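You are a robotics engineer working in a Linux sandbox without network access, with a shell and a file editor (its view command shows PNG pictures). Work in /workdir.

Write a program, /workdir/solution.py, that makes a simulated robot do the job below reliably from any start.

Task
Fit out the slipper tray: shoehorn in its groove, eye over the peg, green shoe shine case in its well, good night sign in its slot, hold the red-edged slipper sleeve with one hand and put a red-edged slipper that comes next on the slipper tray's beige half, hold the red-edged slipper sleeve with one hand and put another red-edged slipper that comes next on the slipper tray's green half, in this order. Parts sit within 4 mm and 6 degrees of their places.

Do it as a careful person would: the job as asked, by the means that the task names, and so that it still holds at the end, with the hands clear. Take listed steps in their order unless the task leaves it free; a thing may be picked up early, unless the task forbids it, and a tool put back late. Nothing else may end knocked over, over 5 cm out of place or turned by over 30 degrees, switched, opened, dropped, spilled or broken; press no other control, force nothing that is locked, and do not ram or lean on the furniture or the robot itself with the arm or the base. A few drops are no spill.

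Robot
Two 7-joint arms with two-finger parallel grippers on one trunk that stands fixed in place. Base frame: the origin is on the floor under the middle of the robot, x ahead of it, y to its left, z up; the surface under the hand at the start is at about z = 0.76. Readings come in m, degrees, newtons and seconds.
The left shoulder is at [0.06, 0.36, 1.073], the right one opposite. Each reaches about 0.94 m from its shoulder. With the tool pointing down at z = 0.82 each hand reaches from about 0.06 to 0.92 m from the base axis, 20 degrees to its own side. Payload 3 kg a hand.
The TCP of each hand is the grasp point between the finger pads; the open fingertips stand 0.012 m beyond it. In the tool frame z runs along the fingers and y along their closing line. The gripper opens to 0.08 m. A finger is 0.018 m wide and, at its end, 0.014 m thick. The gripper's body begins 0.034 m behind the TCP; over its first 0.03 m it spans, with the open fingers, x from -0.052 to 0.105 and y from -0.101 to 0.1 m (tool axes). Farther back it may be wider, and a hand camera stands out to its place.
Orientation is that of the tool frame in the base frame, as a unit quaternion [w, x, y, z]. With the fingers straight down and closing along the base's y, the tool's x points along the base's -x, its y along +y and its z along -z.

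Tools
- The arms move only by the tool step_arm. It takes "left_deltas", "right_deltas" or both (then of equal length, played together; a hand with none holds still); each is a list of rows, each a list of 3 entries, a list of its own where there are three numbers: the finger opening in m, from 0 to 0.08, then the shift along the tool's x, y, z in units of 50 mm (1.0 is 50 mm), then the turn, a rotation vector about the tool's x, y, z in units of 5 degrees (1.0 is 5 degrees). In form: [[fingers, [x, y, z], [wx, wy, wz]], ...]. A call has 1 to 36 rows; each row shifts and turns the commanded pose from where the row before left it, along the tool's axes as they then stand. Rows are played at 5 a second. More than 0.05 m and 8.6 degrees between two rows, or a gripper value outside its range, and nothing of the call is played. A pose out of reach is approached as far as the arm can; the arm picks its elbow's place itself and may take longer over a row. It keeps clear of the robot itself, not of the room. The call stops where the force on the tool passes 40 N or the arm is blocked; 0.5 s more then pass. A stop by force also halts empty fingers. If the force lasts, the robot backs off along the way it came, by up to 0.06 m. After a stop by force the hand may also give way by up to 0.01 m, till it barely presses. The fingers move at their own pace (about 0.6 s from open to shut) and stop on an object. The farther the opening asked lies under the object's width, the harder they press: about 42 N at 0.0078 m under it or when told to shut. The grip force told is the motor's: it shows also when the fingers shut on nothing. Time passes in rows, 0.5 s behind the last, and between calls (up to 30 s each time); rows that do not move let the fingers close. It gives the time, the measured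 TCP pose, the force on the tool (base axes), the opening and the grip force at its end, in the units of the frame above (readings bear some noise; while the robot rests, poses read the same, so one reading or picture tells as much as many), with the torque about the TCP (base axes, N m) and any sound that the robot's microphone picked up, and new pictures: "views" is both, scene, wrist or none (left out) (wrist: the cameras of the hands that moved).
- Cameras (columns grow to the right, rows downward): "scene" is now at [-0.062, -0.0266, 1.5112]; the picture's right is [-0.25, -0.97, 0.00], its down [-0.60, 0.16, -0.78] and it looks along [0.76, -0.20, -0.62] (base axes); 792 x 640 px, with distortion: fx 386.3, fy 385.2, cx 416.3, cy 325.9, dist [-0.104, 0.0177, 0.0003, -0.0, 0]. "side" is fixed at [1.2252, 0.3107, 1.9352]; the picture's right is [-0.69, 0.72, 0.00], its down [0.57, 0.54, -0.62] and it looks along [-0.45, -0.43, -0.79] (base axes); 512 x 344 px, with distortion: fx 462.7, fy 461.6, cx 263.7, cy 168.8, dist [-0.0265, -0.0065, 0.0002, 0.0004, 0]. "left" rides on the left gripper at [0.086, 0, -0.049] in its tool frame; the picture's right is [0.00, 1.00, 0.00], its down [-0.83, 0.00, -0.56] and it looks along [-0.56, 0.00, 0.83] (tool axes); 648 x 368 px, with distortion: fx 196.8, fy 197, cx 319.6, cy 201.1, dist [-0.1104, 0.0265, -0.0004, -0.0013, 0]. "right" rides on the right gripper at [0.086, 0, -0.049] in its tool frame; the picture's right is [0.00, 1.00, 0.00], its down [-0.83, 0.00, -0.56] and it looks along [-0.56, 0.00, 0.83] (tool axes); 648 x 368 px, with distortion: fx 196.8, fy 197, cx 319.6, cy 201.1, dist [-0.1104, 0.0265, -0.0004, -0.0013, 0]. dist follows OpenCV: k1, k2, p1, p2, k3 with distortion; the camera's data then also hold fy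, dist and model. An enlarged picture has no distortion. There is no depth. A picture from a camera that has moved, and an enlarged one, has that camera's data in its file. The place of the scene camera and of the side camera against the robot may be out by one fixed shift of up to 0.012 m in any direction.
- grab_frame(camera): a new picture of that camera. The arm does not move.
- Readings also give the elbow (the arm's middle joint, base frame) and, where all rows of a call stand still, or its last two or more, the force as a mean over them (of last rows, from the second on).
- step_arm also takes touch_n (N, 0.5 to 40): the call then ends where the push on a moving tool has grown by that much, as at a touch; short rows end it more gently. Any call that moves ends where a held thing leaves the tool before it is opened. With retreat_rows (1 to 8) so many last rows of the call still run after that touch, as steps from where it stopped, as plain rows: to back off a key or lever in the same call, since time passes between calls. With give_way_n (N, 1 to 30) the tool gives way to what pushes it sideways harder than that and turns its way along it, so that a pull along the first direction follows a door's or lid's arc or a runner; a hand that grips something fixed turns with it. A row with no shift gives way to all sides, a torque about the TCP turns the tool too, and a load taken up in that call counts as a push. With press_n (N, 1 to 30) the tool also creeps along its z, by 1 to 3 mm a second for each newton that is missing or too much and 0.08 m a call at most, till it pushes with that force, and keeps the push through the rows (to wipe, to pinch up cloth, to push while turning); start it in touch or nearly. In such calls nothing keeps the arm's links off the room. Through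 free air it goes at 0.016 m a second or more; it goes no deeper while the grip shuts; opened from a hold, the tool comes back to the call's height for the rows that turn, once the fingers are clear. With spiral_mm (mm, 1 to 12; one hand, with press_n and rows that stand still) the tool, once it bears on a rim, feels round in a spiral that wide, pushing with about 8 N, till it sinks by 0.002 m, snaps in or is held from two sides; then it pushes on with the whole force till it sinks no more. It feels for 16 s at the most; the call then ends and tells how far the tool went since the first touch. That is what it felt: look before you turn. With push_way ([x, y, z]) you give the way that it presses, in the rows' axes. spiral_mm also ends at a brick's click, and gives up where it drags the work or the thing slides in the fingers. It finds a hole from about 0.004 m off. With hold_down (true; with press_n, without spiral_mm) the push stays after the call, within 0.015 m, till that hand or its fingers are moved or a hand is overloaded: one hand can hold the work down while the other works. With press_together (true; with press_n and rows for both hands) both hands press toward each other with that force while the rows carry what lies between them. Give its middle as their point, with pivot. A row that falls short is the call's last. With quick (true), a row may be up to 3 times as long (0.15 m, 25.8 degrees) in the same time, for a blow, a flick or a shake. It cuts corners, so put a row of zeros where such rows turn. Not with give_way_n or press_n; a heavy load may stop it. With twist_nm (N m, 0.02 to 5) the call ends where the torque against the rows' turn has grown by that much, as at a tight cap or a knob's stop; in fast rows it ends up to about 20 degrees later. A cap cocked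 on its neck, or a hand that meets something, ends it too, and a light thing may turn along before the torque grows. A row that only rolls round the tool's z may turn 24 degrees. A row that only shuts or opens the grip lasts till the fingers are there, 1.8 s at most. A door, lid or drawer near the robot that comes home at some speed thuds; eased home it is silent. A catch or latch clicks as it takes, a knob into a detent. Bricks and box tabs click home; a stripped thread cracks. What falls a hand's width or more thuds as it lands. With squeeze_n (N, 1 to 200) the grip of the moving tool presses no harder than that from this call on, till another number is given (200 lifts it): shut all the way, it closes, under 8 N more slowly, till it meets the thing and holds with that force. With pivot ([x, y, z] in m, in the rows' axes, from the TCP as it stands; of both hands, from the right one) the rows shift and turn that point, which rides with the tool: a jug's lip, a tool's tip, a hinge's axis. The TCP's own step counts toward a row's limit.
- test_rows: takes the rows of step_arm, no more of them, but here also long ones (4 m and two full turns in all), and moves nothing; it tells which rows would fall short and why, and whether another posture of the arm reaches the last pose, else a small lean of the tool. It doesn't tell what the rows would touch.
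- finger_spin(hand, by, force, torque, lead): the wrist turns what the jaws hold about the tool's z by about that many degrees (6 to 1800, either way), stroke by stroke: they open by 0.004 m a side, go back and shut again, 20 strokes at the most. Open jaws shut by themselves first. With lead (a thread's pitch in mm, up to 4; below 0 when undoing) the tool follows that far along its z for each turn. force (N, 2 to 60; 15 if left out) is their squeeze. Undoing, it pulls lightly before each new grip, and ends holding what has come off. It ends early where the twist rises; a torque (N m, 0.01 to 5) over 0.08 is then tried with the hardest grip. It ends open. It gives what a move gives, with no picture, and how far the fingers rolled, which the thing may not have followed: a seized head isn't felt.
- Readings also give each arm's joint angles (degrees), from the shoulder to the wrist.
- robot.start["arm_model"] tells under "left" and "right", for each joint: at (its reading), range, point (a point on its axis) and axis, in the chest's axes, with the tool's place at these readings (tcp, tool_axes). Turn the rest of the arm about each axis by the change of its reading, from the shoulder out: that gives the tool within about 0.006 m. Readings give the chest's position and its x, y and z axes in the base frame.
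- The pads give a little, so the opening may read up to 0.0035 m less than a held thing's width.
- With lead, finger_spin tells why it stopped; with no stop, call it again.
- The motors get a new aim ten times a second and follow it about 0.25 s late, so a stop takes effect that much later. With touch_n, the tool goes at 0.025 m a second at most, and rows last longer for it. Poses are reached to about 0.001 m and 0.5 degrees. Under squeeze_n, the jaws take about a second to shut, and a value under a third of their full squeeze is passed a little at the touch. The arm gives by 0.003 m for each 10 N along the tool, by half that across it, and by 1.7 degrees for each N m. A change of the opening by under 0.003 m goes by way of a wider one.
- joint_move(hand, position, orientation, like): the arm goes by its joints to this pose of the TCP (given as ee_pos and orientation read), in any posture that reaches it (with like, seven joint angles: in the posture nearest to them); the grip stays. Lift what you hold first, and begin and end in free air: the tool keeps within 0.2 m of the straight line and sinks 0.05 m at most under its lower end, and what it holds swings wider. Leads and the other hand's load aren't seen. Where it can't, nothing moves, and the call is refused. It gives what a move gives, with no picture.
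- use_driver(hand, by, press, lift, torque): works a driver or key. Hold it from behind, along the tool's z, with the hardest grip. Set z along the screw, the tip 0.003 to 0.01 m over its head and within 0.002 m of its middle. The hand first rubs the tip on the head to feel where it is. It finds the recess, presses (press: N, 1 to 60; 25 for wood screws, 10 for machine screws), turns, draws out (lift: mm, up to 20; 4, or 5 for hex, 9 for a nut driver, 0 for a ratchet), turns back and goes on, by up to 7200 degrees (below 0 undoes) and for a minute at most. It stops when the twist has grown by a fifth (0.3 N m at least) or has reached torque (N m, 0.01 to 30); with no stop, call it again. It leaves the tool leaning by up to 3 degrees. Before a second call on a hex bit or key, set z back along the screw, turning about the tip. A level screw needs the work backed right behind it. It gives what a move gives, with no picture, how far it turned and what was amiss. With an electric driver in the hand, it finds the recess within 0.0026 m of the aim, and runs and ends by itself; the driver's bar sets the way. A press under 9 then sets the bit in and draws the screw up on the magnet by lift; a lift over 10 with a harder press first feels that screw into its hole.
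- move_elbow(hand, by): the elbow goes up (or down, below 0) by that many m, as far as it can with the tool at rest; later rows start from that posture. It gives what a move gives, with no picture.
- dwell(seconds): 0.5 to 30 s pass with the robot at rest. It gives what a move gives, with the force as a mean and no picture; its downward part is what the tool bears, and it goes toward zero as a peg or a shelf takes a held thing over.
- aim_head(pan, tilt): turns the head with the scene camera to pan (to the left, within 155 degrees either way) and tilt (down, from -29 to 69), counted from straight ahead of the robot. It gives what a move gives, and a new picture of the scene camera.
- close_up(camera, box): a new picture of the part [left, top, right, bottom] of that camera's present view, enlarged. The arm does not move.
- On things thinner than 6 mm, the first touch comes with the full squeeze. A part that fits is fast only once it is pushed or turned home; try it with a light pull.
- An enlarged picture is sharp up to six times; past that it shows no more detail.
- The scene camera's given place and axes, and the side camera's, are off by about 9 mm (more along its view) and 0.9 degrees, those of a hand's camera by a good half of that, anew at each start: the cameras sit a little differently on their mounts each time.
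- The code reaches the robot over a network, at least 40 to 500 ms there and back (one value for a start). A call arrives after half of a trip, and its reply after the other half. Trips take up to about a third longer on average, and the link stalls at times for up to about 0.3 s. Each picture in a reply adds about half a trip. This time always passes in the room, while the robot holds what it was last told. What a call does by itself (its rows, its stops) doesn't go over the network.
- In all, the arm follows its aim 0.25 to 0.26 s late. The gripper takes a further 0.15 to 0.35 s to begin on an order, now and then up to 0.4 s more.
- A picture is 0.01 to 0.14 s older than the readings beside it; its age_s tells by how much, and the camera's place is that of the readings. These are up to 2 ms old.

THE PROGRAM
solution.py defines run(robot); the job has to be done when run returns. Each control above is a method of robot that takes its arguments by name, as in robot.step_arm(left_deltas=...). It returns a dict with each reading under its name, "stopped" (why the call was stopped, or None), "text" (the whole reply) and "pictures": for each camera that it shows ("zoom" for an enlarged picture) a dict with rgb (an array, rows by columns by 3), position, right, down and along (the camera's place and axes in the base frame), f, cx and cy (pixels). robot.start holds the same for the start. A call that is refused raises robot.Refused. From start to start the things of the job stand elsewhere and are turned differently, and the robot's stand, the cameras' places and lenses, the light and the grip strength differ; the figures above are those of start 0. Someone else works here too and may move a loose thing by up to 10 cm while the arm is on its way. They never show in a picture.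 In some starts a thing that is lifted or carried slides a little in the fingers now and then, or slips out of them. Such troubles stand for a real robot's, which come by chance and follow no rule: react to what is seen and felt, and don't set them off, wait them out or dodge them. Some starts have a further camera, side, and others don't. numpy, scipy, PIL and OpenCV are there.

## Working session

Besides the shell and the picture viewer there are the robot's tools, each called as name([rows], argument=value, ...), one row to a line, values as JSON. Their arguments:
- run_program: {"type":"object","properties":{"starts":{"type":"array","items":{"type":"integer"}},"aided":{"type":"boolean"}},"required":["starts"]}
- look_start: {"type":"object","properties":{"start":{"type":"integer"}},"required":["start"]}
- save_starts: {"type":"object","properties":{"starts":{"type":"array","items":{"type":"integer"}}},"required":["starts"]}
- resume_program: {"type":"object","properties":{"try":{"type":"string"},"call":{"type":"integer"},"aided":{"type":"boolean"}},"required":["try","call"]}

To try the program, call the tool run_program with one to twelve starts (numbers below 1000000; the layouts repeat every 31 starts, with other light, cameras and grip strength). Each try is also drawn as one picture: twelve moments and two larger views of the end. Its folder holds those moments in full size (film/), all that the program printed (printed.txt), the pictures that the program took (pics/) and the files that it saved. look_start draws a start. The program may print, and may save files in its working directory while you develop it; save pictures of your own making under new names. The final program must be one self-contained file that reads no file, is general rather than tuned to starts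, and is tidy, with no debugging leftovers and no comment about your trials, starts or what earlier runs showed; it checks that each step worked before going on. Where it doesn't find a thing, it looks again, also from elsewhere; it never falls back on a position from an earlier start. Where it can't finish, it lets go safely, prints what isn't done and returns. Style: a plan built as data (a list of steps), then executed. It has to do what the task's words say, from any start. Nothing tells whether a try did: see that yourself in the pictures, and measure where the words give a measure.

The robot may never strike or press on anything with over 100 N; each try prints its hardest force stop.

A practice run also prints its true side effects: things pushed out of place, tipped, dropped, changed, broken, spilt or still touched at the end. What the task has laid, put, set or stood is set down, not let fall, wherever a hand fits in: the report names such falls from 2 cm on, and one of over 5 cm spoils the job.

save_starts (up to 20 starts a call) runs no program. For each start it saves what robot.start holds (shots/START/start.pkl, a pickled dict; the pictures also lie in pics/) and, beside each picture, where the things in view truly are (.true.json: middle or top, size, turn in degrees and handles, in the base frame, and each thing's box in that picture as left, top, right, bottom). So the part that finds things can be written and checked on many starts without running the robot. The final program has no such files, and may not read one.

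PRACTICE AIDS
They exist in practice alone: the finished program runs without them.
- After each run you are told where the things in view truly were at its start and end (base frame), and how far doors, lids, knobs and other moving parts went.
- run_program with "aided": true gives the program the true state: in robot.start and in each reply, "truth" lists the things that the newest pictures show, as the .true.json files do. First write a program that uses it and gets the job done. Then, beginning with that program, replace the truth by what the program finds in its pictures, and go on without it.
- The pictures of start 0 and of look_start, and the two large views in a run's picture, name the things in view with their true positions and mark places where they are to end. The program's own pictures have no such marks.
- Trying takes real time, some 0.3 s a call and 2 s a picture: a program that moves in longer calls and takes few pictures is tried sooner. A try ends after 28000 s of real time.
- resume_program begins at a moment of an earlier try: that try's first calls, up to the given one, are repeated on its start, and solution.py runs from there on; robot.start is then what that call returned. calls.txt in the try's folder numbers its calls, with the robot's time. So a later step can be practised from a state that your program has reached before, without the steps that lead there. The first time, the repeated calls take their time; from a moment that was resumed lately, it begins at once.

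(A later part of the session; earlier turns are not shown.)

```bash
cd /workdir; ls; wc -l src/*; cat tools/b.sh; cat src/a_base.py
```

```text
data
exp1.py
lib0.py
log.txt
pics
runs
shots
solution.py
src
start0
tools
view
  205 src/a_base.py
  287 src/b_sight.py
  139 src/c_things.py
  367 src/d_job.py
   83 src/dev.py
    9 src/dev_head.py
  335 src/e_slippers.py
   39 src/exp_data.py
   24 src/t_all.py
   12 src/t_lat.py
   25 src/t_pinch.py
   15 src/t_rigid.py
   41 src/t_slip.py
   27 src/t_var.py
 1608 total
#!/bin/bash
cd /workdir; cat src/a_base.py src/b_sight.py src/c_things.py src/d_job.py $(ls src/e_*.py 2>/dev/null) "${@/#/src/}" > solution.py; python3 tools/smoke.py ${N:-3} 2>&1 | tail -25; wc -l solution.py
"""Fit out the slipper tray: shoehorn, shoe shine case, good night sign and two slippers.

Poses are 4x4 matrices in the base frame, lengths are in metres and angles in degrees.
The right hand looks and places; the left hand holds the slipper sleeve.
"""
from dataclasses import dataclass
from itertools import product

import cv2
import numpy as np
from numpy.linalg import inv, norm
from scipy.interpolate import CubicSpline
from scipy.optimize import least_squares
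from scipy.spatial.transform import Rotation


class Setback(Exception):
    """A step did not go as planned."""


# ---------------------------------------------------------------- poses

def frame(place=(0, 0, 0), yaw=0.0, tilt=0.0, roll=0.0):
    pose = np.eye(4)
    pose[:3, :3] = Rotation.from_euler("ZYX", [yaw, tilt, roll], degrees=True).as_matrix()
    pose[:3, 3] = place
    return pose


def twist(shift_and_turn):
    """The pose for a shift and a rotation vector in radians."""
    pose = np.eye(4)
    pose[:3, :3] = Rotation.from_rotvec(shift_and_turn[3:]).as_matrix()
    pose[:3, 3] = shift_and_turn[:3]
    return pose


DOWN = np.diag([-1.0, 1.0, -1.0, 1.0])


def tool(place, yaw=0.0, tilt=0.0, roll=0.0):
    """Fingers down. At yaw 0 the camera is on the robot's side; tilt raises the camera's side."""
    return frame(place, yaw, tilt, roll) @ DOWN


def shifted(pose, x=0.0, y=0.0, z=0.0):
    return frame((x, y, z)) @ pose


def at_height(pose, z):
    return shifted(pose, z=z - pose[2, 3])


def carry(pose, points):
    return np.asarray(points, float) @ pose[:3, :3].T + pose[:3, 3]


def heading(pose):
    return np.degrees(np.arctan2(pose[1, 0], pose[0, 0]))


def turn_of(pose):
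    return Rotation.from_matrix(pose[:3, :3]).as_rotvec(degrees=True)


def apart(a, b):
    """Distance and angle between two poses."""
    step = inv(a) @ b
    return norm(step[:3, 3]), norm(turn_of(step))


def tool_angles(pose):
    """Yaw, tilt and roll of a tool pose, with the yaw unwound as the wrist has to take it."""
    yaw, tilt, roll = Rotation.from_matrix((pose @ DOWN)[:3, :3]).as_euler("ZYX", degrees=True)
    return np.array([(yaw + 125) % 360 - 125, tilt, roll])


# ---------------------------------------------------------------- arms

ROW_SHIFT, ROW_TURN, CALL_ROWS = 0.047, 8.2, 36
TIP = 0.0125
WIDE_OPEN = 0.08
SHOULDERS = {"left": (0.06, 0.36, 1.073), "right": (0.06, -0.36, 1.073)}
WRIST_BEHIND, WRIST_ASIDE, ARM_LENGTH = 0.207, 0.088, 0.719


def between(start, goal, pace=ROW_SHIFT):
    """Tool poses along the straight leg from start to goal, none farther apart than pace."""
    first = np.r_[start[:3, 3], tool_angles(start)]
    leg = np.r_[goal[:3, 3], tool_angles(goal)] - first
    count = int(max(norm(leg[:3]) / pace, (np.hypot(*leg[3:5]) + abs(leg[5])) / ROW_TURN)) + 1
    return [tool(point[:3], *point[3:]) for point in np.linspace(first, first + leg, count + 1)[1:]]


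class Arm:
    """One arm and its latest readings. Rows count from its aim, which the tool follows within a millimetre."""

    def __init__(self, robot, side, readings):
        self.robot, self.side, self.readings = robot, side, readings
        self.opening = WIDE_OPEN
        self.aim = self.pose

    @property
    def pose(self):
        w, x, y, z = self.readings[self.side + "_orientation"]
        pose = frame(self.readings[self.side + "_ee_pos"])
        pose[:3, :3] = Rotation.from_quat([x, y, z, w]).as_matrix()
        return pose

    @property
    def width(self):
        return self.readings[self.side + "_grip_width"]

    @property
    def squeeze(self):
        return self.readings[self.side + "_grip_force"]

    @property
    def holds(self):
        return self.opening == 0 and self.width > 0.0007 and self.squeeze > 2

    def spare_reach(self, pose):
        """How much farther the arm could stretch with the tool at pose."""
        wrist = pose[:3, 3] - WRIST_BEHIND * pose[:3, 2] - SHOULDERS[self.side]
        return ARM_LENGTH - np.hypot(norm(np.cross(wrist, pose[:3, 2])) - WRIST_ASIDE, wrist @ pose[:3, 2])

    def track(self, way, pace=ROW_SHIFT):
        poses = [self.aim]
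        for goal in way:
            poses += between(poses[-1], goal, pace)
        return poses

    def rows(self, track):
        steps = [inv(a) @ b for a, b in zip(track, track[1:])]
        return [[self.opening, (step[:3, 3] / 0.05).tolist(), (turn_of(step) / 5).tolist()] for step in steps]

    def still(self, count):
        return [[self.opening, [0, 0, 0], [0, 0, 0]]] * count

    def play(self, rows, **options):
        """Play rows. Gives the reason why they were stopped, or None."""
        for first in range(0, len(rows), CALL_ROWS):
            piece = rows[first:first + CALL_ROWS]
            reply = self.robot.step_arm(**{self.side + "_deltas": piece}, **options)
            self.readings.update(reply)
            for _, shift, turn in piece:
                self.aim = self.aim @ twist(np.r_[np.multiply(shift, 0.05), np.radians(turn) * 5])
            lag = inv(self.aim) @ self.pose
            lost = reply["stopped"] or "press_n" in options or norm(lag[:3, 3]) > 0.004
            self.aim = self.pose if lost else self.aim @ twist(0.3 * np.r_[lag[:3, 3], np.radians(turn_of(lag))])
            if reply["stopped"]:
                return reply["stopped"]
        return None

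    def can(self, *way):
        """Whether the joints allow the way."""
        track = self.track(way)
        stride = (len(track) - 1) // (CALL_ROWS - 1) + 1
        rows = self.rows(track[:-1:stride] + track[-1:])
        return "every row is in reach" in self.robot.test_rows(**{self.side + "_deltas": rows})["text"]

    def move(self, *way, pace=ROW_SHIFT, rest=0, **options):
        track = self.track(way, pace)
        for first in range(0, len(track) - 1, CALL_ROWS - rest):
            piece = track[first:first + CALL_ROWS - rest + 1]
            stopped = self.play(self.rows(piece) + self.still(rest), **options)
            distance, angle = apart(self.pose, piece[-1])
            if stopped or distance > 0.008 or angle > 4:
                raise Setback(f"the {self.side} arm did not arrive: {stopped or 'out of reach'}")

    def nudge(self, x=0.0, y=0.0, z=0.0, pace=ROW_SHIFT, **options):
        self.move(shifted(self.aim, x, y, z), pace=pace, **options)

    def trim(self, goal):
        """Take out the last millimetre or two to goal."""
        for _ in range(2):
            miss = (goal - self.pose)[:3, 3]
            if norm(miss) > 0.0008:
                self.nudge(*(0.8 * miss))

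    def feel(self, depth, force=3.0, pace=0.002):
        """Creep down by depth. True if the tool met something on the way."""
        return bool(self.play(self.rows(self.track([shifted(self.aim, z=-depth)], pace)), touch_n=force))

    def press(self, force, *way, pace=0.008, rest=0):
        """Follow way while pressing straight down."""
        downward = (-self.pose[2, :3]).tolist()
        return self.play(self.rows(self.track(way, pace)) + self.still(rest), press_n=force, push_way=downward)

    def grip(self, opening, rows=1, **options):
        self.opening = opening
        self.play(self.still(rows), **options)


# ---------------------------------------------------------------- the hand camera

CAMERA_IN_TOOL = tool((0, 0, 0))
CAMERA_IN_TOOL[:3] = np.array([[0, -0.8268, -0.5625, 0.086], [1, 0, 0, 0], [0, -0.5625, 0.8268, -0.049]])
PLUMB = 34.2


def looking(point, distance, yaw=0.0, tilt=PLUMB):
    """The tool pose from which the hand camera faces point; at the tilt PLUMB it looks straight down."""
    turned = tool((0, 0, 0), yaw, tilt)
    return shifted(turned, *(np.asarray(point) - carry(turned @ CAMERA_IN_TOOL, (0, 0, distance))))
```

```bash
cd /workdir; cat src/b_sight.py src/c_things.py
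```

```text
# ---------------------------------------------------------------- edges

BRIGHTER = (0.33, 0.34, 0.33)
DARKER = (-0.6, -0.2, -0.2)
PALER = (0.0, 0.2, 0.8)
LESS_RED = (-0.6, 1.0, 0.0)
GREENER = (-1.6, 1.6, 0.0)
REDDER = (1.0, -1.0, 0.0)


def edge(points, outward, along=None, contrast=BRIGHTER, stripe=0.0, hides_wall=False):
    """Edge points as rows: place, way out, way along, the side from which it shows (zero for any),
    what the inner side has more of (in log RGB), and its half width if it is a stripe.
    With hides_wall it counts only while the wall under it is hidden."""
    along = np.cross((0, 0, 1), outward) if along is None else along
    shows_from = hides_wall * np.subtract((0, 0, 0.1), outward)
    return np.c_[np.hstack(np.broadcast_arrays(points, outward, along, shows_from)),
                 np.tile(np.r_[contrast, stripe], (len(points), 1))]


def line(start, end, outward, spacing=0.003, **kind):
    span = np.subtract(end, start)
    count = int(np.clip(norm(span) / spacing, 4, 40))
    return edge(np.linspace(start, end, count + 2)[1:-1], outward, span / norm(span), **kind)


def arc(centre, radius, start=0, end=360, count=36, **kind):
    angles = np.radians(start + (np.arange(count) + 0.5) * (end - start) / count)
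    outward = np.c_[np.cos(angles), np.sin(angles), 0 * angles]
    return edge(centre + radius * outward, outward, **kind)


def rectangle(x0, x1, y0, y1, z, corner=0.0, **kind):
    sides = [line((x0 + corner, y0, z), (x1 - corner, y0, z), (0, -1, 0), **kind),
             line((x0 + corner, y1, z), (x1 - corner, y1, z), (0, 1, 0), **kind),
             line((x0, y0 + corner, z), (x0, y1 - corner, z), (-1, 0, 0), **kind),
             line((x1, y0 + corner, z), (x1, y1 - corner, z), (1, 0, 0), **kind)]
    centres = [(x1 - corner, y1 - corner), (x0 + corner, y1 - corner), (x0 + corner, y0 + corner), (x1 - corner, y0 + corner)]
    bends = [arc((x, y, z), corner, 90 * k, 90 * k + 90, 5, **kind) for k, (x, y) in enumerate(centres) if corner]
    return np.vstack(sides + bends)


def mirrored(side):
    """A closed outline from its left side."""
    return np.vstack([side, side[::-1] * (1, -1)])


def curve(side, z, count, **kind):
    """Edge points along both sides of a smooth outline whose left side runs toward +x."""
    run = np.r_[0, np.cumsum(norm(np.diff(side, axis=0), axis=1))]
    spline, stations = CubicSpline(run, side), np.linspace(0, run[-1], 2 * count + 1)[1::2]
    outward = spline(stations, 1)[:, ::-1] * (-1, 1)
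    outward /= norm(outward, axis=1, keepdims=True)
    return edge(np.c_[mirrored(spline(stations)), np.full(2 * count, z)], np.c_[mirrored(outward), np.zeros(2 * count)], **kind)


def hollow(edges):
    """The same edges round an opening."""
    return np.c_[edges[:, :3], -edges[:, 3:6], edges[:, 6:]]


def on_wall(edges):
    """The same outline as the lower edge of a band on the walls."""
    return np.c_[edges[:, :3], np.tile((0, 0, -1), (len(edges), 1)), edges[:, 6:9], edges[:, 3:6] - (0, 0, 0.15), edges[:, 12:]]


def moved(edges, pose):
    return np.c_[carry(pose, edges[:, :3]), (edges[:, 3:12].reshape(-1, 3) @ pose[:3, :3].T).reshape(-1, 9), edges[:, 12:]]


def box(x, y, z):
    return np.array(list(product(x, y, z)), float)


def hand_boxes(opening):
    """Lowest and highest corners, in the tool's axes, of fingertips, finger shanks, body and camera."""
    inner = opening / 2
    return np.array([[(-0.0095, inner, -0.008), (0.0095, inner + 0.015, TIP)],
                     [(-0.0095, -inner - 0.015, -0.008), (0.0095, -inner, TIP)],
                     [(-0.012, inner, -0.034), (0.012, inner + 0.028, -0.008)],
                     [(-0.012, -inner - 0.028, -0.034), (0.012, -inner, -0.008)],
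                     [(-0.052, -0.102, -0.13), (0.034, 0.102, -0.034)],
                     [(0.034, -0.04, -0.09), (0.106, 0.04, -0.034)]])


def gap(boxes, pose, points):
    """The least distance from the boxes, standing at pose, to the points."""
    local = carry(inv(pose), points)
    outside = np.maximum(boxes[:, None, 0] - local, local - boxes[:, None, 1])
    return (norm(np.maximum(outside, 0), axis=-1) + np.minimum(outside.max(-1), 0)).min()


def lowest(boxes, pose):
    return min(carry(pose, box(*corners.T))[:, 2].min() for corners in boxes)


# ---------------------------------------------------------------- pictures

class View:
    """A picture of the hand camera. mount is the camera's true pose in the frame of its given one,
    and offset the fixed shift of its given places against the readings of the hand."""

    def __init__(self, picture, hand, mount, offset):
        self.picture, self.hand, self.mount = picture, hand, mount
        self.given = frame(picture["position"] - offset)
        axes = np.array([picture["right"], picture["down"], picture["along"]], float).T
        self.given[:3, :3] = Rotation.from_matrix(axes).as_matrix()
        blur = 0.7 if "dist" in picture else 1.1
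        self.tones = np.log(cv2.GaussianBlur(picture["rgb"].astype(np.float32), (0, 0), blur) + 4)
        self.clear = np.ones(self.tones.shape[:2], np.uint8)
        self.hide(carry(hand, box((-0.05, 0.034), (-0.102, 0.102), (-0.036, -0.032))))

    @property
    def camera(self):
        return self.given @ self.mount

    def pixels(self, points):
        local = carry(inv(self.camera), points)
        depth = np.maximum(local[..., 2], 0.25 * norm(local, axis=-1))
        x, y = local[..., 0] / depth, local[..., 1] / depth
        k1, k2, p1, p2, _ = self.picture.get("dist", np.zeros(5))
        square = x * x + y * y
        gain = 1 + k1 * square + k2 * square ** 2
        x, y = (x * gain + 2 * p1 * x * y + p2 * (square + 2 * x * x),
                y * gain + 2 * p2 * x * y + p1 * (square + 2 * y * y))
        f = self.picture["f"]
        return np.stack([f * x + self.picture["cx"], self.picture.get("fy", f) * y + self.picture["cy"]], -1) - 0.5

    def hide(self, corners):
        """Leave out what the body with these corners covers."""
        cv2.fillConvexPoly(self.clear, cv2.convexHull(self.pixels(corners).round().astype(np.int32)), 0)

    def hide_fingers(self, opening):
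        for low, high in hand_boxes(opening)[:4]:
            self.hide(carry(self.hand, box(*zip(low - 0.002, high + 0.002))))

    def sample(self, pixels):
        """Log RGB at a grid of pixels, and where that is worth anything."""
        grid = np.clip(pixels, -99, 9999).astype(np.float32)
        return (cv2.remap(self.tones, grid, None, cv2.INTER_CUBIC, borderMode=cv2.BORDER_REPLICATE),
                cv2.remap(self.clear, grid, None, cv2.INTER_NEAREST) > 0)

    def edges(self, edges, pose, reach):
        """Look across each edge point for the real edge. Gives the points in sight, where the edge is,
        the way across it, the pixels in a metre, and whether an edge was there."""
        points, outward, along, shows_from = np.hsplit(moved(edges, pose)[:, :12], 4)
        contrast, stripe = edges[:, None, 12:15], edges[:, 15]
        middle = self.pixels(points)
        along = self.pixels(points + 1e-4 * along) - middle
        along /= norm(along, axis=1, keepdims=True) + 1e-12
        across = along[:, ::-1] * (1, -1)
        scale = ((self.pixels(points + 1e-4 * outward) - middle) * across).sum(1) / 1e-4
        across, scale = across * np.sign(scale)[:, None], abs(scale) + 1e-9
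        window = np.maximum(reach * scale, 1.6)
        offsets = window[:, None] * np.linspace(-1, 1, 41)
        flank = np.maximum(stripe * 2 * scale, np.where(stripe, 1.8, 0.9))[:, None]

        def profile(shift):
            line_of_sight = middle[:, None] + across[:, None] * (offsets + shift)[..., None]
            tones, clear = zip(*(self.sample(line_of_sight + k * along[:, None]) for k in (-1.5, 0, 1.5)))
            return (np.mean(tones, 0) * contrast).sum(-1), np.all(clear, (0, 2))

        (inside, clear_in), (centre, _), (outside, clear_out) = profile(-flank), profile(0), profile(flank)
        brightest = np.maximum(inside, outside)
        step = np.exp(inside - brightest.max(1, keepdims=True)) - np.exp(outside - brightest.max(1, keepdims=True))
        strength = np.where(stripe[:, None], centre - (inside + outside) / 2 - 0.3 * abs(inside - outside), step)
        best = (strength * (1 - 0.4 * np.linspace(-1, 1, 41) ** 2)).argmax(1)
        peak = np.clip(best, 1, 39)
        rows = np.arange(len(edges))
        before, top, after = (strength[rows, peak + k] for k in (-1, 0, 1))
        fine = np.clip(0.5 * (before - after) / np.minimum(before - 2 * top + after, -1e-9), -2, 2)
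        spot = middle + across * (offsets[rows, peak] + fine * window / 20)[:, None]
        seen = clear_in & clear_out & (scale > 60) & (((self.camera[:3, 3] - points) * shows_from).sum(1) >= 0)
        return edges[seen, :3], spot[seen], across[seen], scale[seen], ((best == peak) & (top > 0.025))[seen]

    def misses(self, sighting, pose, tolerance=0.00012):
        """How far the edges of a sighting lie from those of the thing at pose, in their own uncertainties."""
        points, spots, across, scale, found = sighting
        miss = ((self.pixels(carry(pose, points)) - spots) * across).sum(1) / np.hypot(0.25, tolerance * scale)
        return np.where(found, miss, 9.0)


def tamed(misses, limit):
    """Misses whose squares add up to a Cauchy loss, so that stray edges count for little."""
    return np.sign(misses) * limit * np.sqrt(np.log1p((misses / limit) ** 2))


FLAT = (0.02, 0.02, 0.0001, 0.001, 0.001, 0.2)
ON_TABLE = (0.01, 0.01, 0.0002, 0.0005, 0.0005, 0.05)
LEANING = (0.005, 0.005, 0.0002, 0.001, 0.05, 0.1)
FREE = (0.02, 0.02, 0.003, 0.03, 0.05, 0.2)
BETWEEN_PADS = (0.003, 0.0001, 0.003, 0.003, 0.05, 0.003)


def fit(views, edges, pose, reaches, slack=FLAT, tolerance=0.00012):
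    """Move pose, within slack, till the edges lie on those in the pictures.
    Gives the pose and the share of the edges in sight that agree with it."""
    change = np.zeros(6)
    for reach in reaches:
        sightings = [view.edges(edges, pose @ twist(change * slack), reach) for view in views]

        def misses(trial):
            return np.concatenate([v.misses(s, pose @ twist(trial * slack), tolerance) for v, s in zip(views, sightings)])

        limit = max(1.2, 0.12 * reach / tolerance)
        change = least_squares(lambda c: np.r_[0.5 * tamed(misses(c), limit), c], change, max_nfev=25).x
    agree = abs(misses(change)) < 2.5
    return pose @ twist(change * slack), agree.mean() if len(agree) >= 16 else 0.0


# ---------------------------------------------------------------- finding things by colour and outline

# Middle and spread of log(green / red) and log(green / blue).
COLOURS = {"wood": (-0.27, 0.55, 0.16, 0.17), "beige": (-0.15, 0.35, 0.13, 0.12),
           "green": (0.19, 0.25, 0.22, 0.16), "pale": (-0.08, 0.08, 0.17, 0.12)}


def likeness(tones, colour):
    red, blue, red_spread, blue_spread = COLOURS[colour]
    square = (((tones[..., 1] - tones[..., 0] - red) / red_spread) ** 2
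              + ((tones[..., 1] - tones[..., 2] - blue) / blue_spread) ** 2)
    return 1 / (1 + square ** 2)


def search(view, patches, floor, area, cell, turns, leave_out=()):
    """Slide coloured polygons, each at its height over the floor, across a plan of the area (x0, x1, y0, y1).
    Gives distinct places as (score, pose), the best first."""
    x, y = np.meshgrid(np.arange(*area[:2], cell), np.arange(*area[2:], cell))
    wanted = np.ones(x.shape, np.uint8)
    for corners in leave_out:
        cv2.fillConvexPoly(wanted, cv2.convexHull(((corners[:, :2] - area[::2]) / cell).round().astype(np.int32)), 0)
    plans = []
    for colour, level, _ in patches:
        tones, clear = view.sample(view.pixels(np.stack([x, y, 0 * x + floor + level], -1)))
        plans.append(np.where(clear & (wanted > 0), likeness(tones, colour), 0.25).astype(np.float32))
    half = int(max(norm(polygon, axis=1).max() for *_, polygon in patches) / cell) + 8
    peaks = []
    for turn in turns:
        score = np.zeros(x.shape, np.float32)
        for plan, (*_, polygon) in zip(plans, patches):
            inside = np.zeros((2 * half + 1,) * 2, np.uint8)
            corners = (polygon @ frame(yaw=turn)[:2, :2].T / cell + half) * 16
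            cv2.fillPoly(inside, [corners.round().astype(np.int32)], 1, shift=4)
            border = cv2.dilate(inside, np.ones((11, 11))) - cv2.dilate(inside, np.ones((3, 3)))
            score += cv2.filter2D(plan, -1, inside / inside.sum() - border / border.sum(), borderType=cv2.BORDER_REPLICATE)
        for _ in range(3):
            row, column = np.unravel_index(score.argmax(), score.shape)
            peaks.append((score[row, column] / len(patches), frame((x[row, column], y[row, column], floor), turn)))
            cv2.circle(score, (int(column), int(row)), half // 2, 0, -1)
    places = []
    for score, pose in sorted(peaks, key=lambda peak: -peak[0])[:60]:
        if all(np.any(np.greater(apart(pose, other), (0.4 * half * cell, 30))) for _, other in places):
            places.append((score, pose))
    return places


def scan(view, edges, pose, span, turns=(0,), cell=0.001):
    """Slide edges of one height and contrast to where they stand out most, within span (x, y) of pose."""
    margin, size = int(norm(edges[:, :2], axis=1).max() / cell) + 5, (2 * np.array(span) / cell).astype(int)
    x, y = np.meshgrid(*(cell * (np.arange(count + 2 * margin) - margin - count // 2) for count in size), indexing="ij")
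    tones, clear = view.sample(view.pixels(carry(pose, np.stack([x, y, 0 * x + edges[0, 2]], -1))))
    plan = np.where(clear, tones @ edges[0, 12:15], np.nan)

    def at(point):
        row, column = margin + np.round(point[:2] / cell).astype(int)
        return plan[row:row + size[0], column:column + size[1]]

    results = []
    for turn in turns:
        score = np.zeros(size)
        for point, outward, stripe in ((row[:3], 2.5 * cell * row[3:6], row[15]) for row in moved(edges, frame(yaw=turn))):
            step = at(point) - np.maximum(at(point - outward), at(point + outward)) if stripe else at(point - outward) - at(point + outward)
            score += np.nan_to_num(np.tanh(step / 0.1))
        row, column = np.unravel_index(score.argmax(), score.shape)
        results.append((score.max(), frame((x[margin + row, 0], y[0, margin + column], 0), turn)))
    return pose @ max(results, key=lambda result: result[0])[1]


def redness(view, points):
    tones, _ = view.sample(view.pixels(points)[None])
    return tones[0] @ REDDER


def oblong(x0, x1, y0, y1):
    return np.array([(x0, y0), (x1, y0), (x1, y1), (x0, y1)], float)


# ---------------------------------------------------------------- the things

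@dataclass(eq=False)
class Thing:
    """Looks and bulk of a thing, in its own frame, whose origin lies on its underside."""
    name: str
    patches: list
    turns: range
    edges: np.ndarray
    solids: list
    least_match: float
    stands_on: float = 0.0
    cell: float = 0.002
    tolerance: float = 0.00012

    def points(self, pose):
        """Points all over the thing's bulk."""
        grids = [[np.linspace(a, b, int((b - a) / 0.012) + 2) for a, b in solid] for solid in self.solids]
        return carry(pose, np.vstack([box(*grid) for grid in grids]))

    @property
    def boxes(self):
        return np.array(self.solids).transpose(0, 2, 1)

    @property
    def height(self):
        return self.boxes[:, 1, 2].max()

    @property
    def top(self):
        return frame((0, 0, self.height))

    def corners(self, pose):
        return [carry(pose, box(*solid)) for solid in self.solids]


@dataclass(eq=False)
class Part(Thing):
    """A thing with a seat in the tray. A grip is a tool pose in the part's frame and the width that it spans.
    The part first meets the tray at the height entry, and leaves its seat in view when held that far aside."""
    seat: np.ndarray = None
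    entry: float = 0.0
    rim: float = 0.0
    aside: float = 0.0
    grips: tuple = ()
    spare_grips: tuple = ()
    two_way: bool = False
    leans: tuple = (0,)
    near_edges: np.ndarray = None
    held_edges: np.ndarray = None


MAT, BAR, BLOCK, PEG = 0.0055, 0.0199, 0.0169, 0.0297
RINGS = np.vstack([arc((x, 0, 0.0058), 0.024, stripe=0.001) for x in (-0.066, 0.066)])
TRAY = Thing(
    "slipper tray", [("green", MAT, oblong(-0.131, 0, -0.152, 0.152)), ("beige", MAT, oblong(0, 0.131, -0.152, 0.152))],
    range(0, 360, 4),
    np.vstack([RINGS,
               line((-0.1345, 0.152, BAR), (0.1345, 0.152, BAR), (0, -1, 0), contrast=(0, -1, 0), hides_wall=True),
               line((-0.1345, 0.2038, BAR), (0.1345, 0.2038, BAR), (0, 1, 0), contrast=(-1, 1, 0.3)),
               line((-0.1308, -0.15, 0.0057), (-0.1308, 0.15, 0.0057), (-1, 0, 0)),
               line((0.1308, -0.15, 0.0057), (0.1308, 0.15, 0.0057), (1, 0, 0)),
               hollow(rectangle(-0.1243, -0.0613, 0.1596, 0.1963, BAR)),
               hollow(rectangle(-0.0463, 0.1223, 0.1588, 0.1972, BAR)),
               hollow(rectangle(0.1406, 0.1476, -0.036, 0.036, BLOCK))]),
    [((-0.136, 0.136), (-0.157, 0.152), (0, 0.009)), ((-0.135, 0.135), (0.152, 0.204), (0, BAR))], 0.9, cell=0.004)

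# The shoehorn's origin is under its eye, with the blade toward -x.
HORN_SIDE = np.array([(0.013, 0.011), (-0.07, 0.011), (-0.1, 0.0165), (-0.128, 0.017), (-0.14, 0.008)])
HORN_EDGES = np.vstack([line((-0.0697, y, 0.0155), (0.013, y, 0.0155), (0, np.sign(y), 0), hides_wall=True) for y in (-0.011, 0.011)]
                       + [line((0.013, -0.011, 0.0155), (0.013, 0.011, 0.0155), (1, 0, 0), 0.0015, hides_wall=True),
                          hollow(arc((0, 0, 0.0155), 0.0042, count=24))])
HORN = Part(
    "shoehorn", [("wood", 0.013, mirrored(HORN_SIDE))], range(0, 360, 5), HORN_EDGES,
    [((-0.07, 0.013), (-0.011, 0.011), (0, 0.016)), ((-0.14, -0.07), (-0.0175, 0.0175), (0, 0.016))], 1.4,
    seat=frame((0.104, 0.1779, 0.012)), entry=PEG, rim=BAR, near_edges=HORN_EDGES, held_edges=HORN_EDGES,
    grips=[(tool((x, 0, 0.0195), 180, 25), 0.022) for x in (-0.054, -0.042)],
    spare_grips=[(tool((x, 0, 0.017), yaw, 0, roll), 0.022)
                 for roll in (0, 8, -8) for x in (-0.056, -0.04) for yaw in (0, 180)])

CASE_EMBLEM = arc((0, 0, 0.026), 0.00725, stripe=0.00045)
CASE_TOP = rectangle(-0.0296, 0.0296, -0.0163, 0.0163, 0.0238, 0.01, contrast=GREENER, hides_wall=True)
CASE_SEAM = on_wall(rectangle(-0.03, 0.03, -0.0166, 0.0166, 0.0118, 0.01, contrast=DARKER))
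CASE_FOOT = on_wall(rectangle(-0.0299, 0.0299, -0.017, 0.017, 0.0001, 0.01))
CASE = Part(
    "shoe shine case", [("green", 0.024, oblong(-0.029, 0.029, -0.016, 0.016))], range(0, 180, 6),
    np.vstack([CASE_EMBLEM, CASE_TOP]), [((-0.03, 0.03), (-0.017, 0.017), (0, 0.026))], 0.7,
    seat=frame((-0.0928, 0.1779, 0.012)), entry=BAR, rim=BAR, aside=0.04, two_way=True,
    near_edges=np.vstack([CASE_EMBLEM, CASE_TOP, CASE_SEAM]), held_edges=np.vstack([CASE_EMBLEM, CASE_SEAM, CASE_FOOT]),
    grips=[(tool((0, 0, 0.0228 + 0.00012 * tilt), yaw, tilt), width) for tilt in (12, 24, 0)
           for yaw, width in ((180, 0.034), (0, 0.034), (90, 0.06), (-90, 0.06))])

# The sign's faces look along x, and the camera is on the +x side when it is gripped. It may lean in its slot.
SIGN_FACE = np.vstack([moved(arc((0, 0, 0), 0.0068, stripe=0.0004, contrast=DARKER), frame((0.0025, 0, 0.0431), tilt=90)),
                       line((-0.0023, -0.035, 0.055), (-0.0023, 0.035, 0.055), (-1, 0, 0), contrast=PALER)]
                      + [line((0.002, y, 0.014), (0.002, y, 0.053), (0, np.sign(y), 0), contrast=PALER) for y in (-0.035, 0.035)])
SIGN = Part(
    "good night sign", [("wood", 0.012, oblong(-0.018, 0.018, -0.042, 0.042)),
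                        ("pale", 0.06, oblong(-0.002, 0.002, -0.034, 0.034))], range(0, 180, 4),
    rectangle(-0.0025, 0.0025, -0.035, 0.035, 0.055, spacing=0.002),
    [((-0.0025, 0.0025), (-0.035, 0.035), (0, 0.055))], 1.05, stands_on=0.0048,
    seat=frame((0.1441, 0, 0.005)), entry=BLOCK, rim=BLOCK, aside=0.012, two_way=True, leans=(0, -9, 9),
    near_edges=SIGN_FACE,
    held_edges=np.vstack([SIGN_FACE, line((0.0025, -0.035, 0.0004), (0.0025, 0.035, 0.0004), (0, 0, -1), 0.002, contrast=PALER)]),
    grips=[(tool((0, 0, 0.04), 180, 40), 0.07)])

HOLDER = Thing(
    "sign holder", SIGN.patches[:1], SIGN.turns, rectangle(-0.018, 0.018, -0.042, 0.042, 0.015, hides_wall=True),
    [((-0.018, 0.018), (-0.042, 0.042), (0, 0.015))], 1.1)

# The middle of a slipper's red edging, from the heel to the toe.
SLIPPER_SIDE = np.array([(0, 0), (0.0048, 0.018), (0.0155, 0.0315), (0.04, 0.0402), (0.095, 0.044), (0.155, 0.0526),
                         (0.21, 0.056), (0.25, 0.0465), (0.272, 0.026), (0.2805, 0)])
HEEL_IN_SLEEVE = 0.0345

# A slipper's origin is where its heel is gripped, and x runs toward the toe.
SOLE, SLIPPER_LENGTH = 0.0065, 0.272
INSOLE_SIDE = np.array([(-0.0087, 0), (-0.0058, 0.0145), (0, 0.0239), (0.01, 0.0322), (0.02, 0.0361), (0.04, 0.0377),
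                        (0.06, 0.0388), (0.085, 0.041), (0.11, 0.0443)])
HEEL = curve(INSOLE_SIDE[:7], SOLE, 18, contrast=LESS_RED)
INSOLE = curve(INSOLE_SIDE, SOLE, 36, contrast=LESS_RED)
BEIGE_SLIPPER, GREEN_SLIPPER = SLIPPERS = [Part(
    f"slipper for the {half} half", [("pale", SOLE, mirrored(SLIPPER_SIDE) - (0.012, 0))], range(0, 360, 5), INSOLE,
    [((-0.016, 0.1), (-0.048, 0.048), (0, 0.008)), ((0.1, 0.272), (-0.06, 0.06), (0, 0.016))], 1.2, cell=0.004,
    tolerance=0.0006, seat=frame((x, -0.132, MAT), 90)) for half, x in (("beige", 0.0655), ("green", -0.0655))]

# The sleeve's origin is at its mouth, and x runs into it. The edging that shows through tells it from other sleeves.
SLEEVE = Thing(
    "slipper sleeve", [("pale", 0.008, oblong(0, 0.322, -0.071, 0.071))], range(0, 360, 5),
    np.vstack([line((0, -0.065, 0.006), (0, 0.065, 0.006), (-1, 0, 0), 0.005, contrast=LESS_RED),
               curve(SLIPPER_SIDE + (HEEL_IN_SLEEVE, 0), 0.011, 40, contrast=REDDER, stripe=0.003)]
              + [line((0.005, y, 0.004), (0.26, y, 0.004), (0, np.sign(y), 0), 0.016, contrast=LESS_RED)
                 for y in (-0.072, 0.072)]),
    [((0, 0.322), (-0.073, 0.073), (0, 0.023))], 1.45, cell=0.004, tolerance=0.0008)
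SLEEVE_END = np.vstack([line((0.322, -0.06, 0.004), (0.322, 0.06, 0.004), (1, 0, 0), 0.005, contrast=LESS_RED)]
                       + [line((0.1, y, 0.004), (0.31, y, 0.004), (0, np.sign(y), 0), 0.01, contrast=LESS_RED)
                          for y in (-0.07, 0.07)])
```

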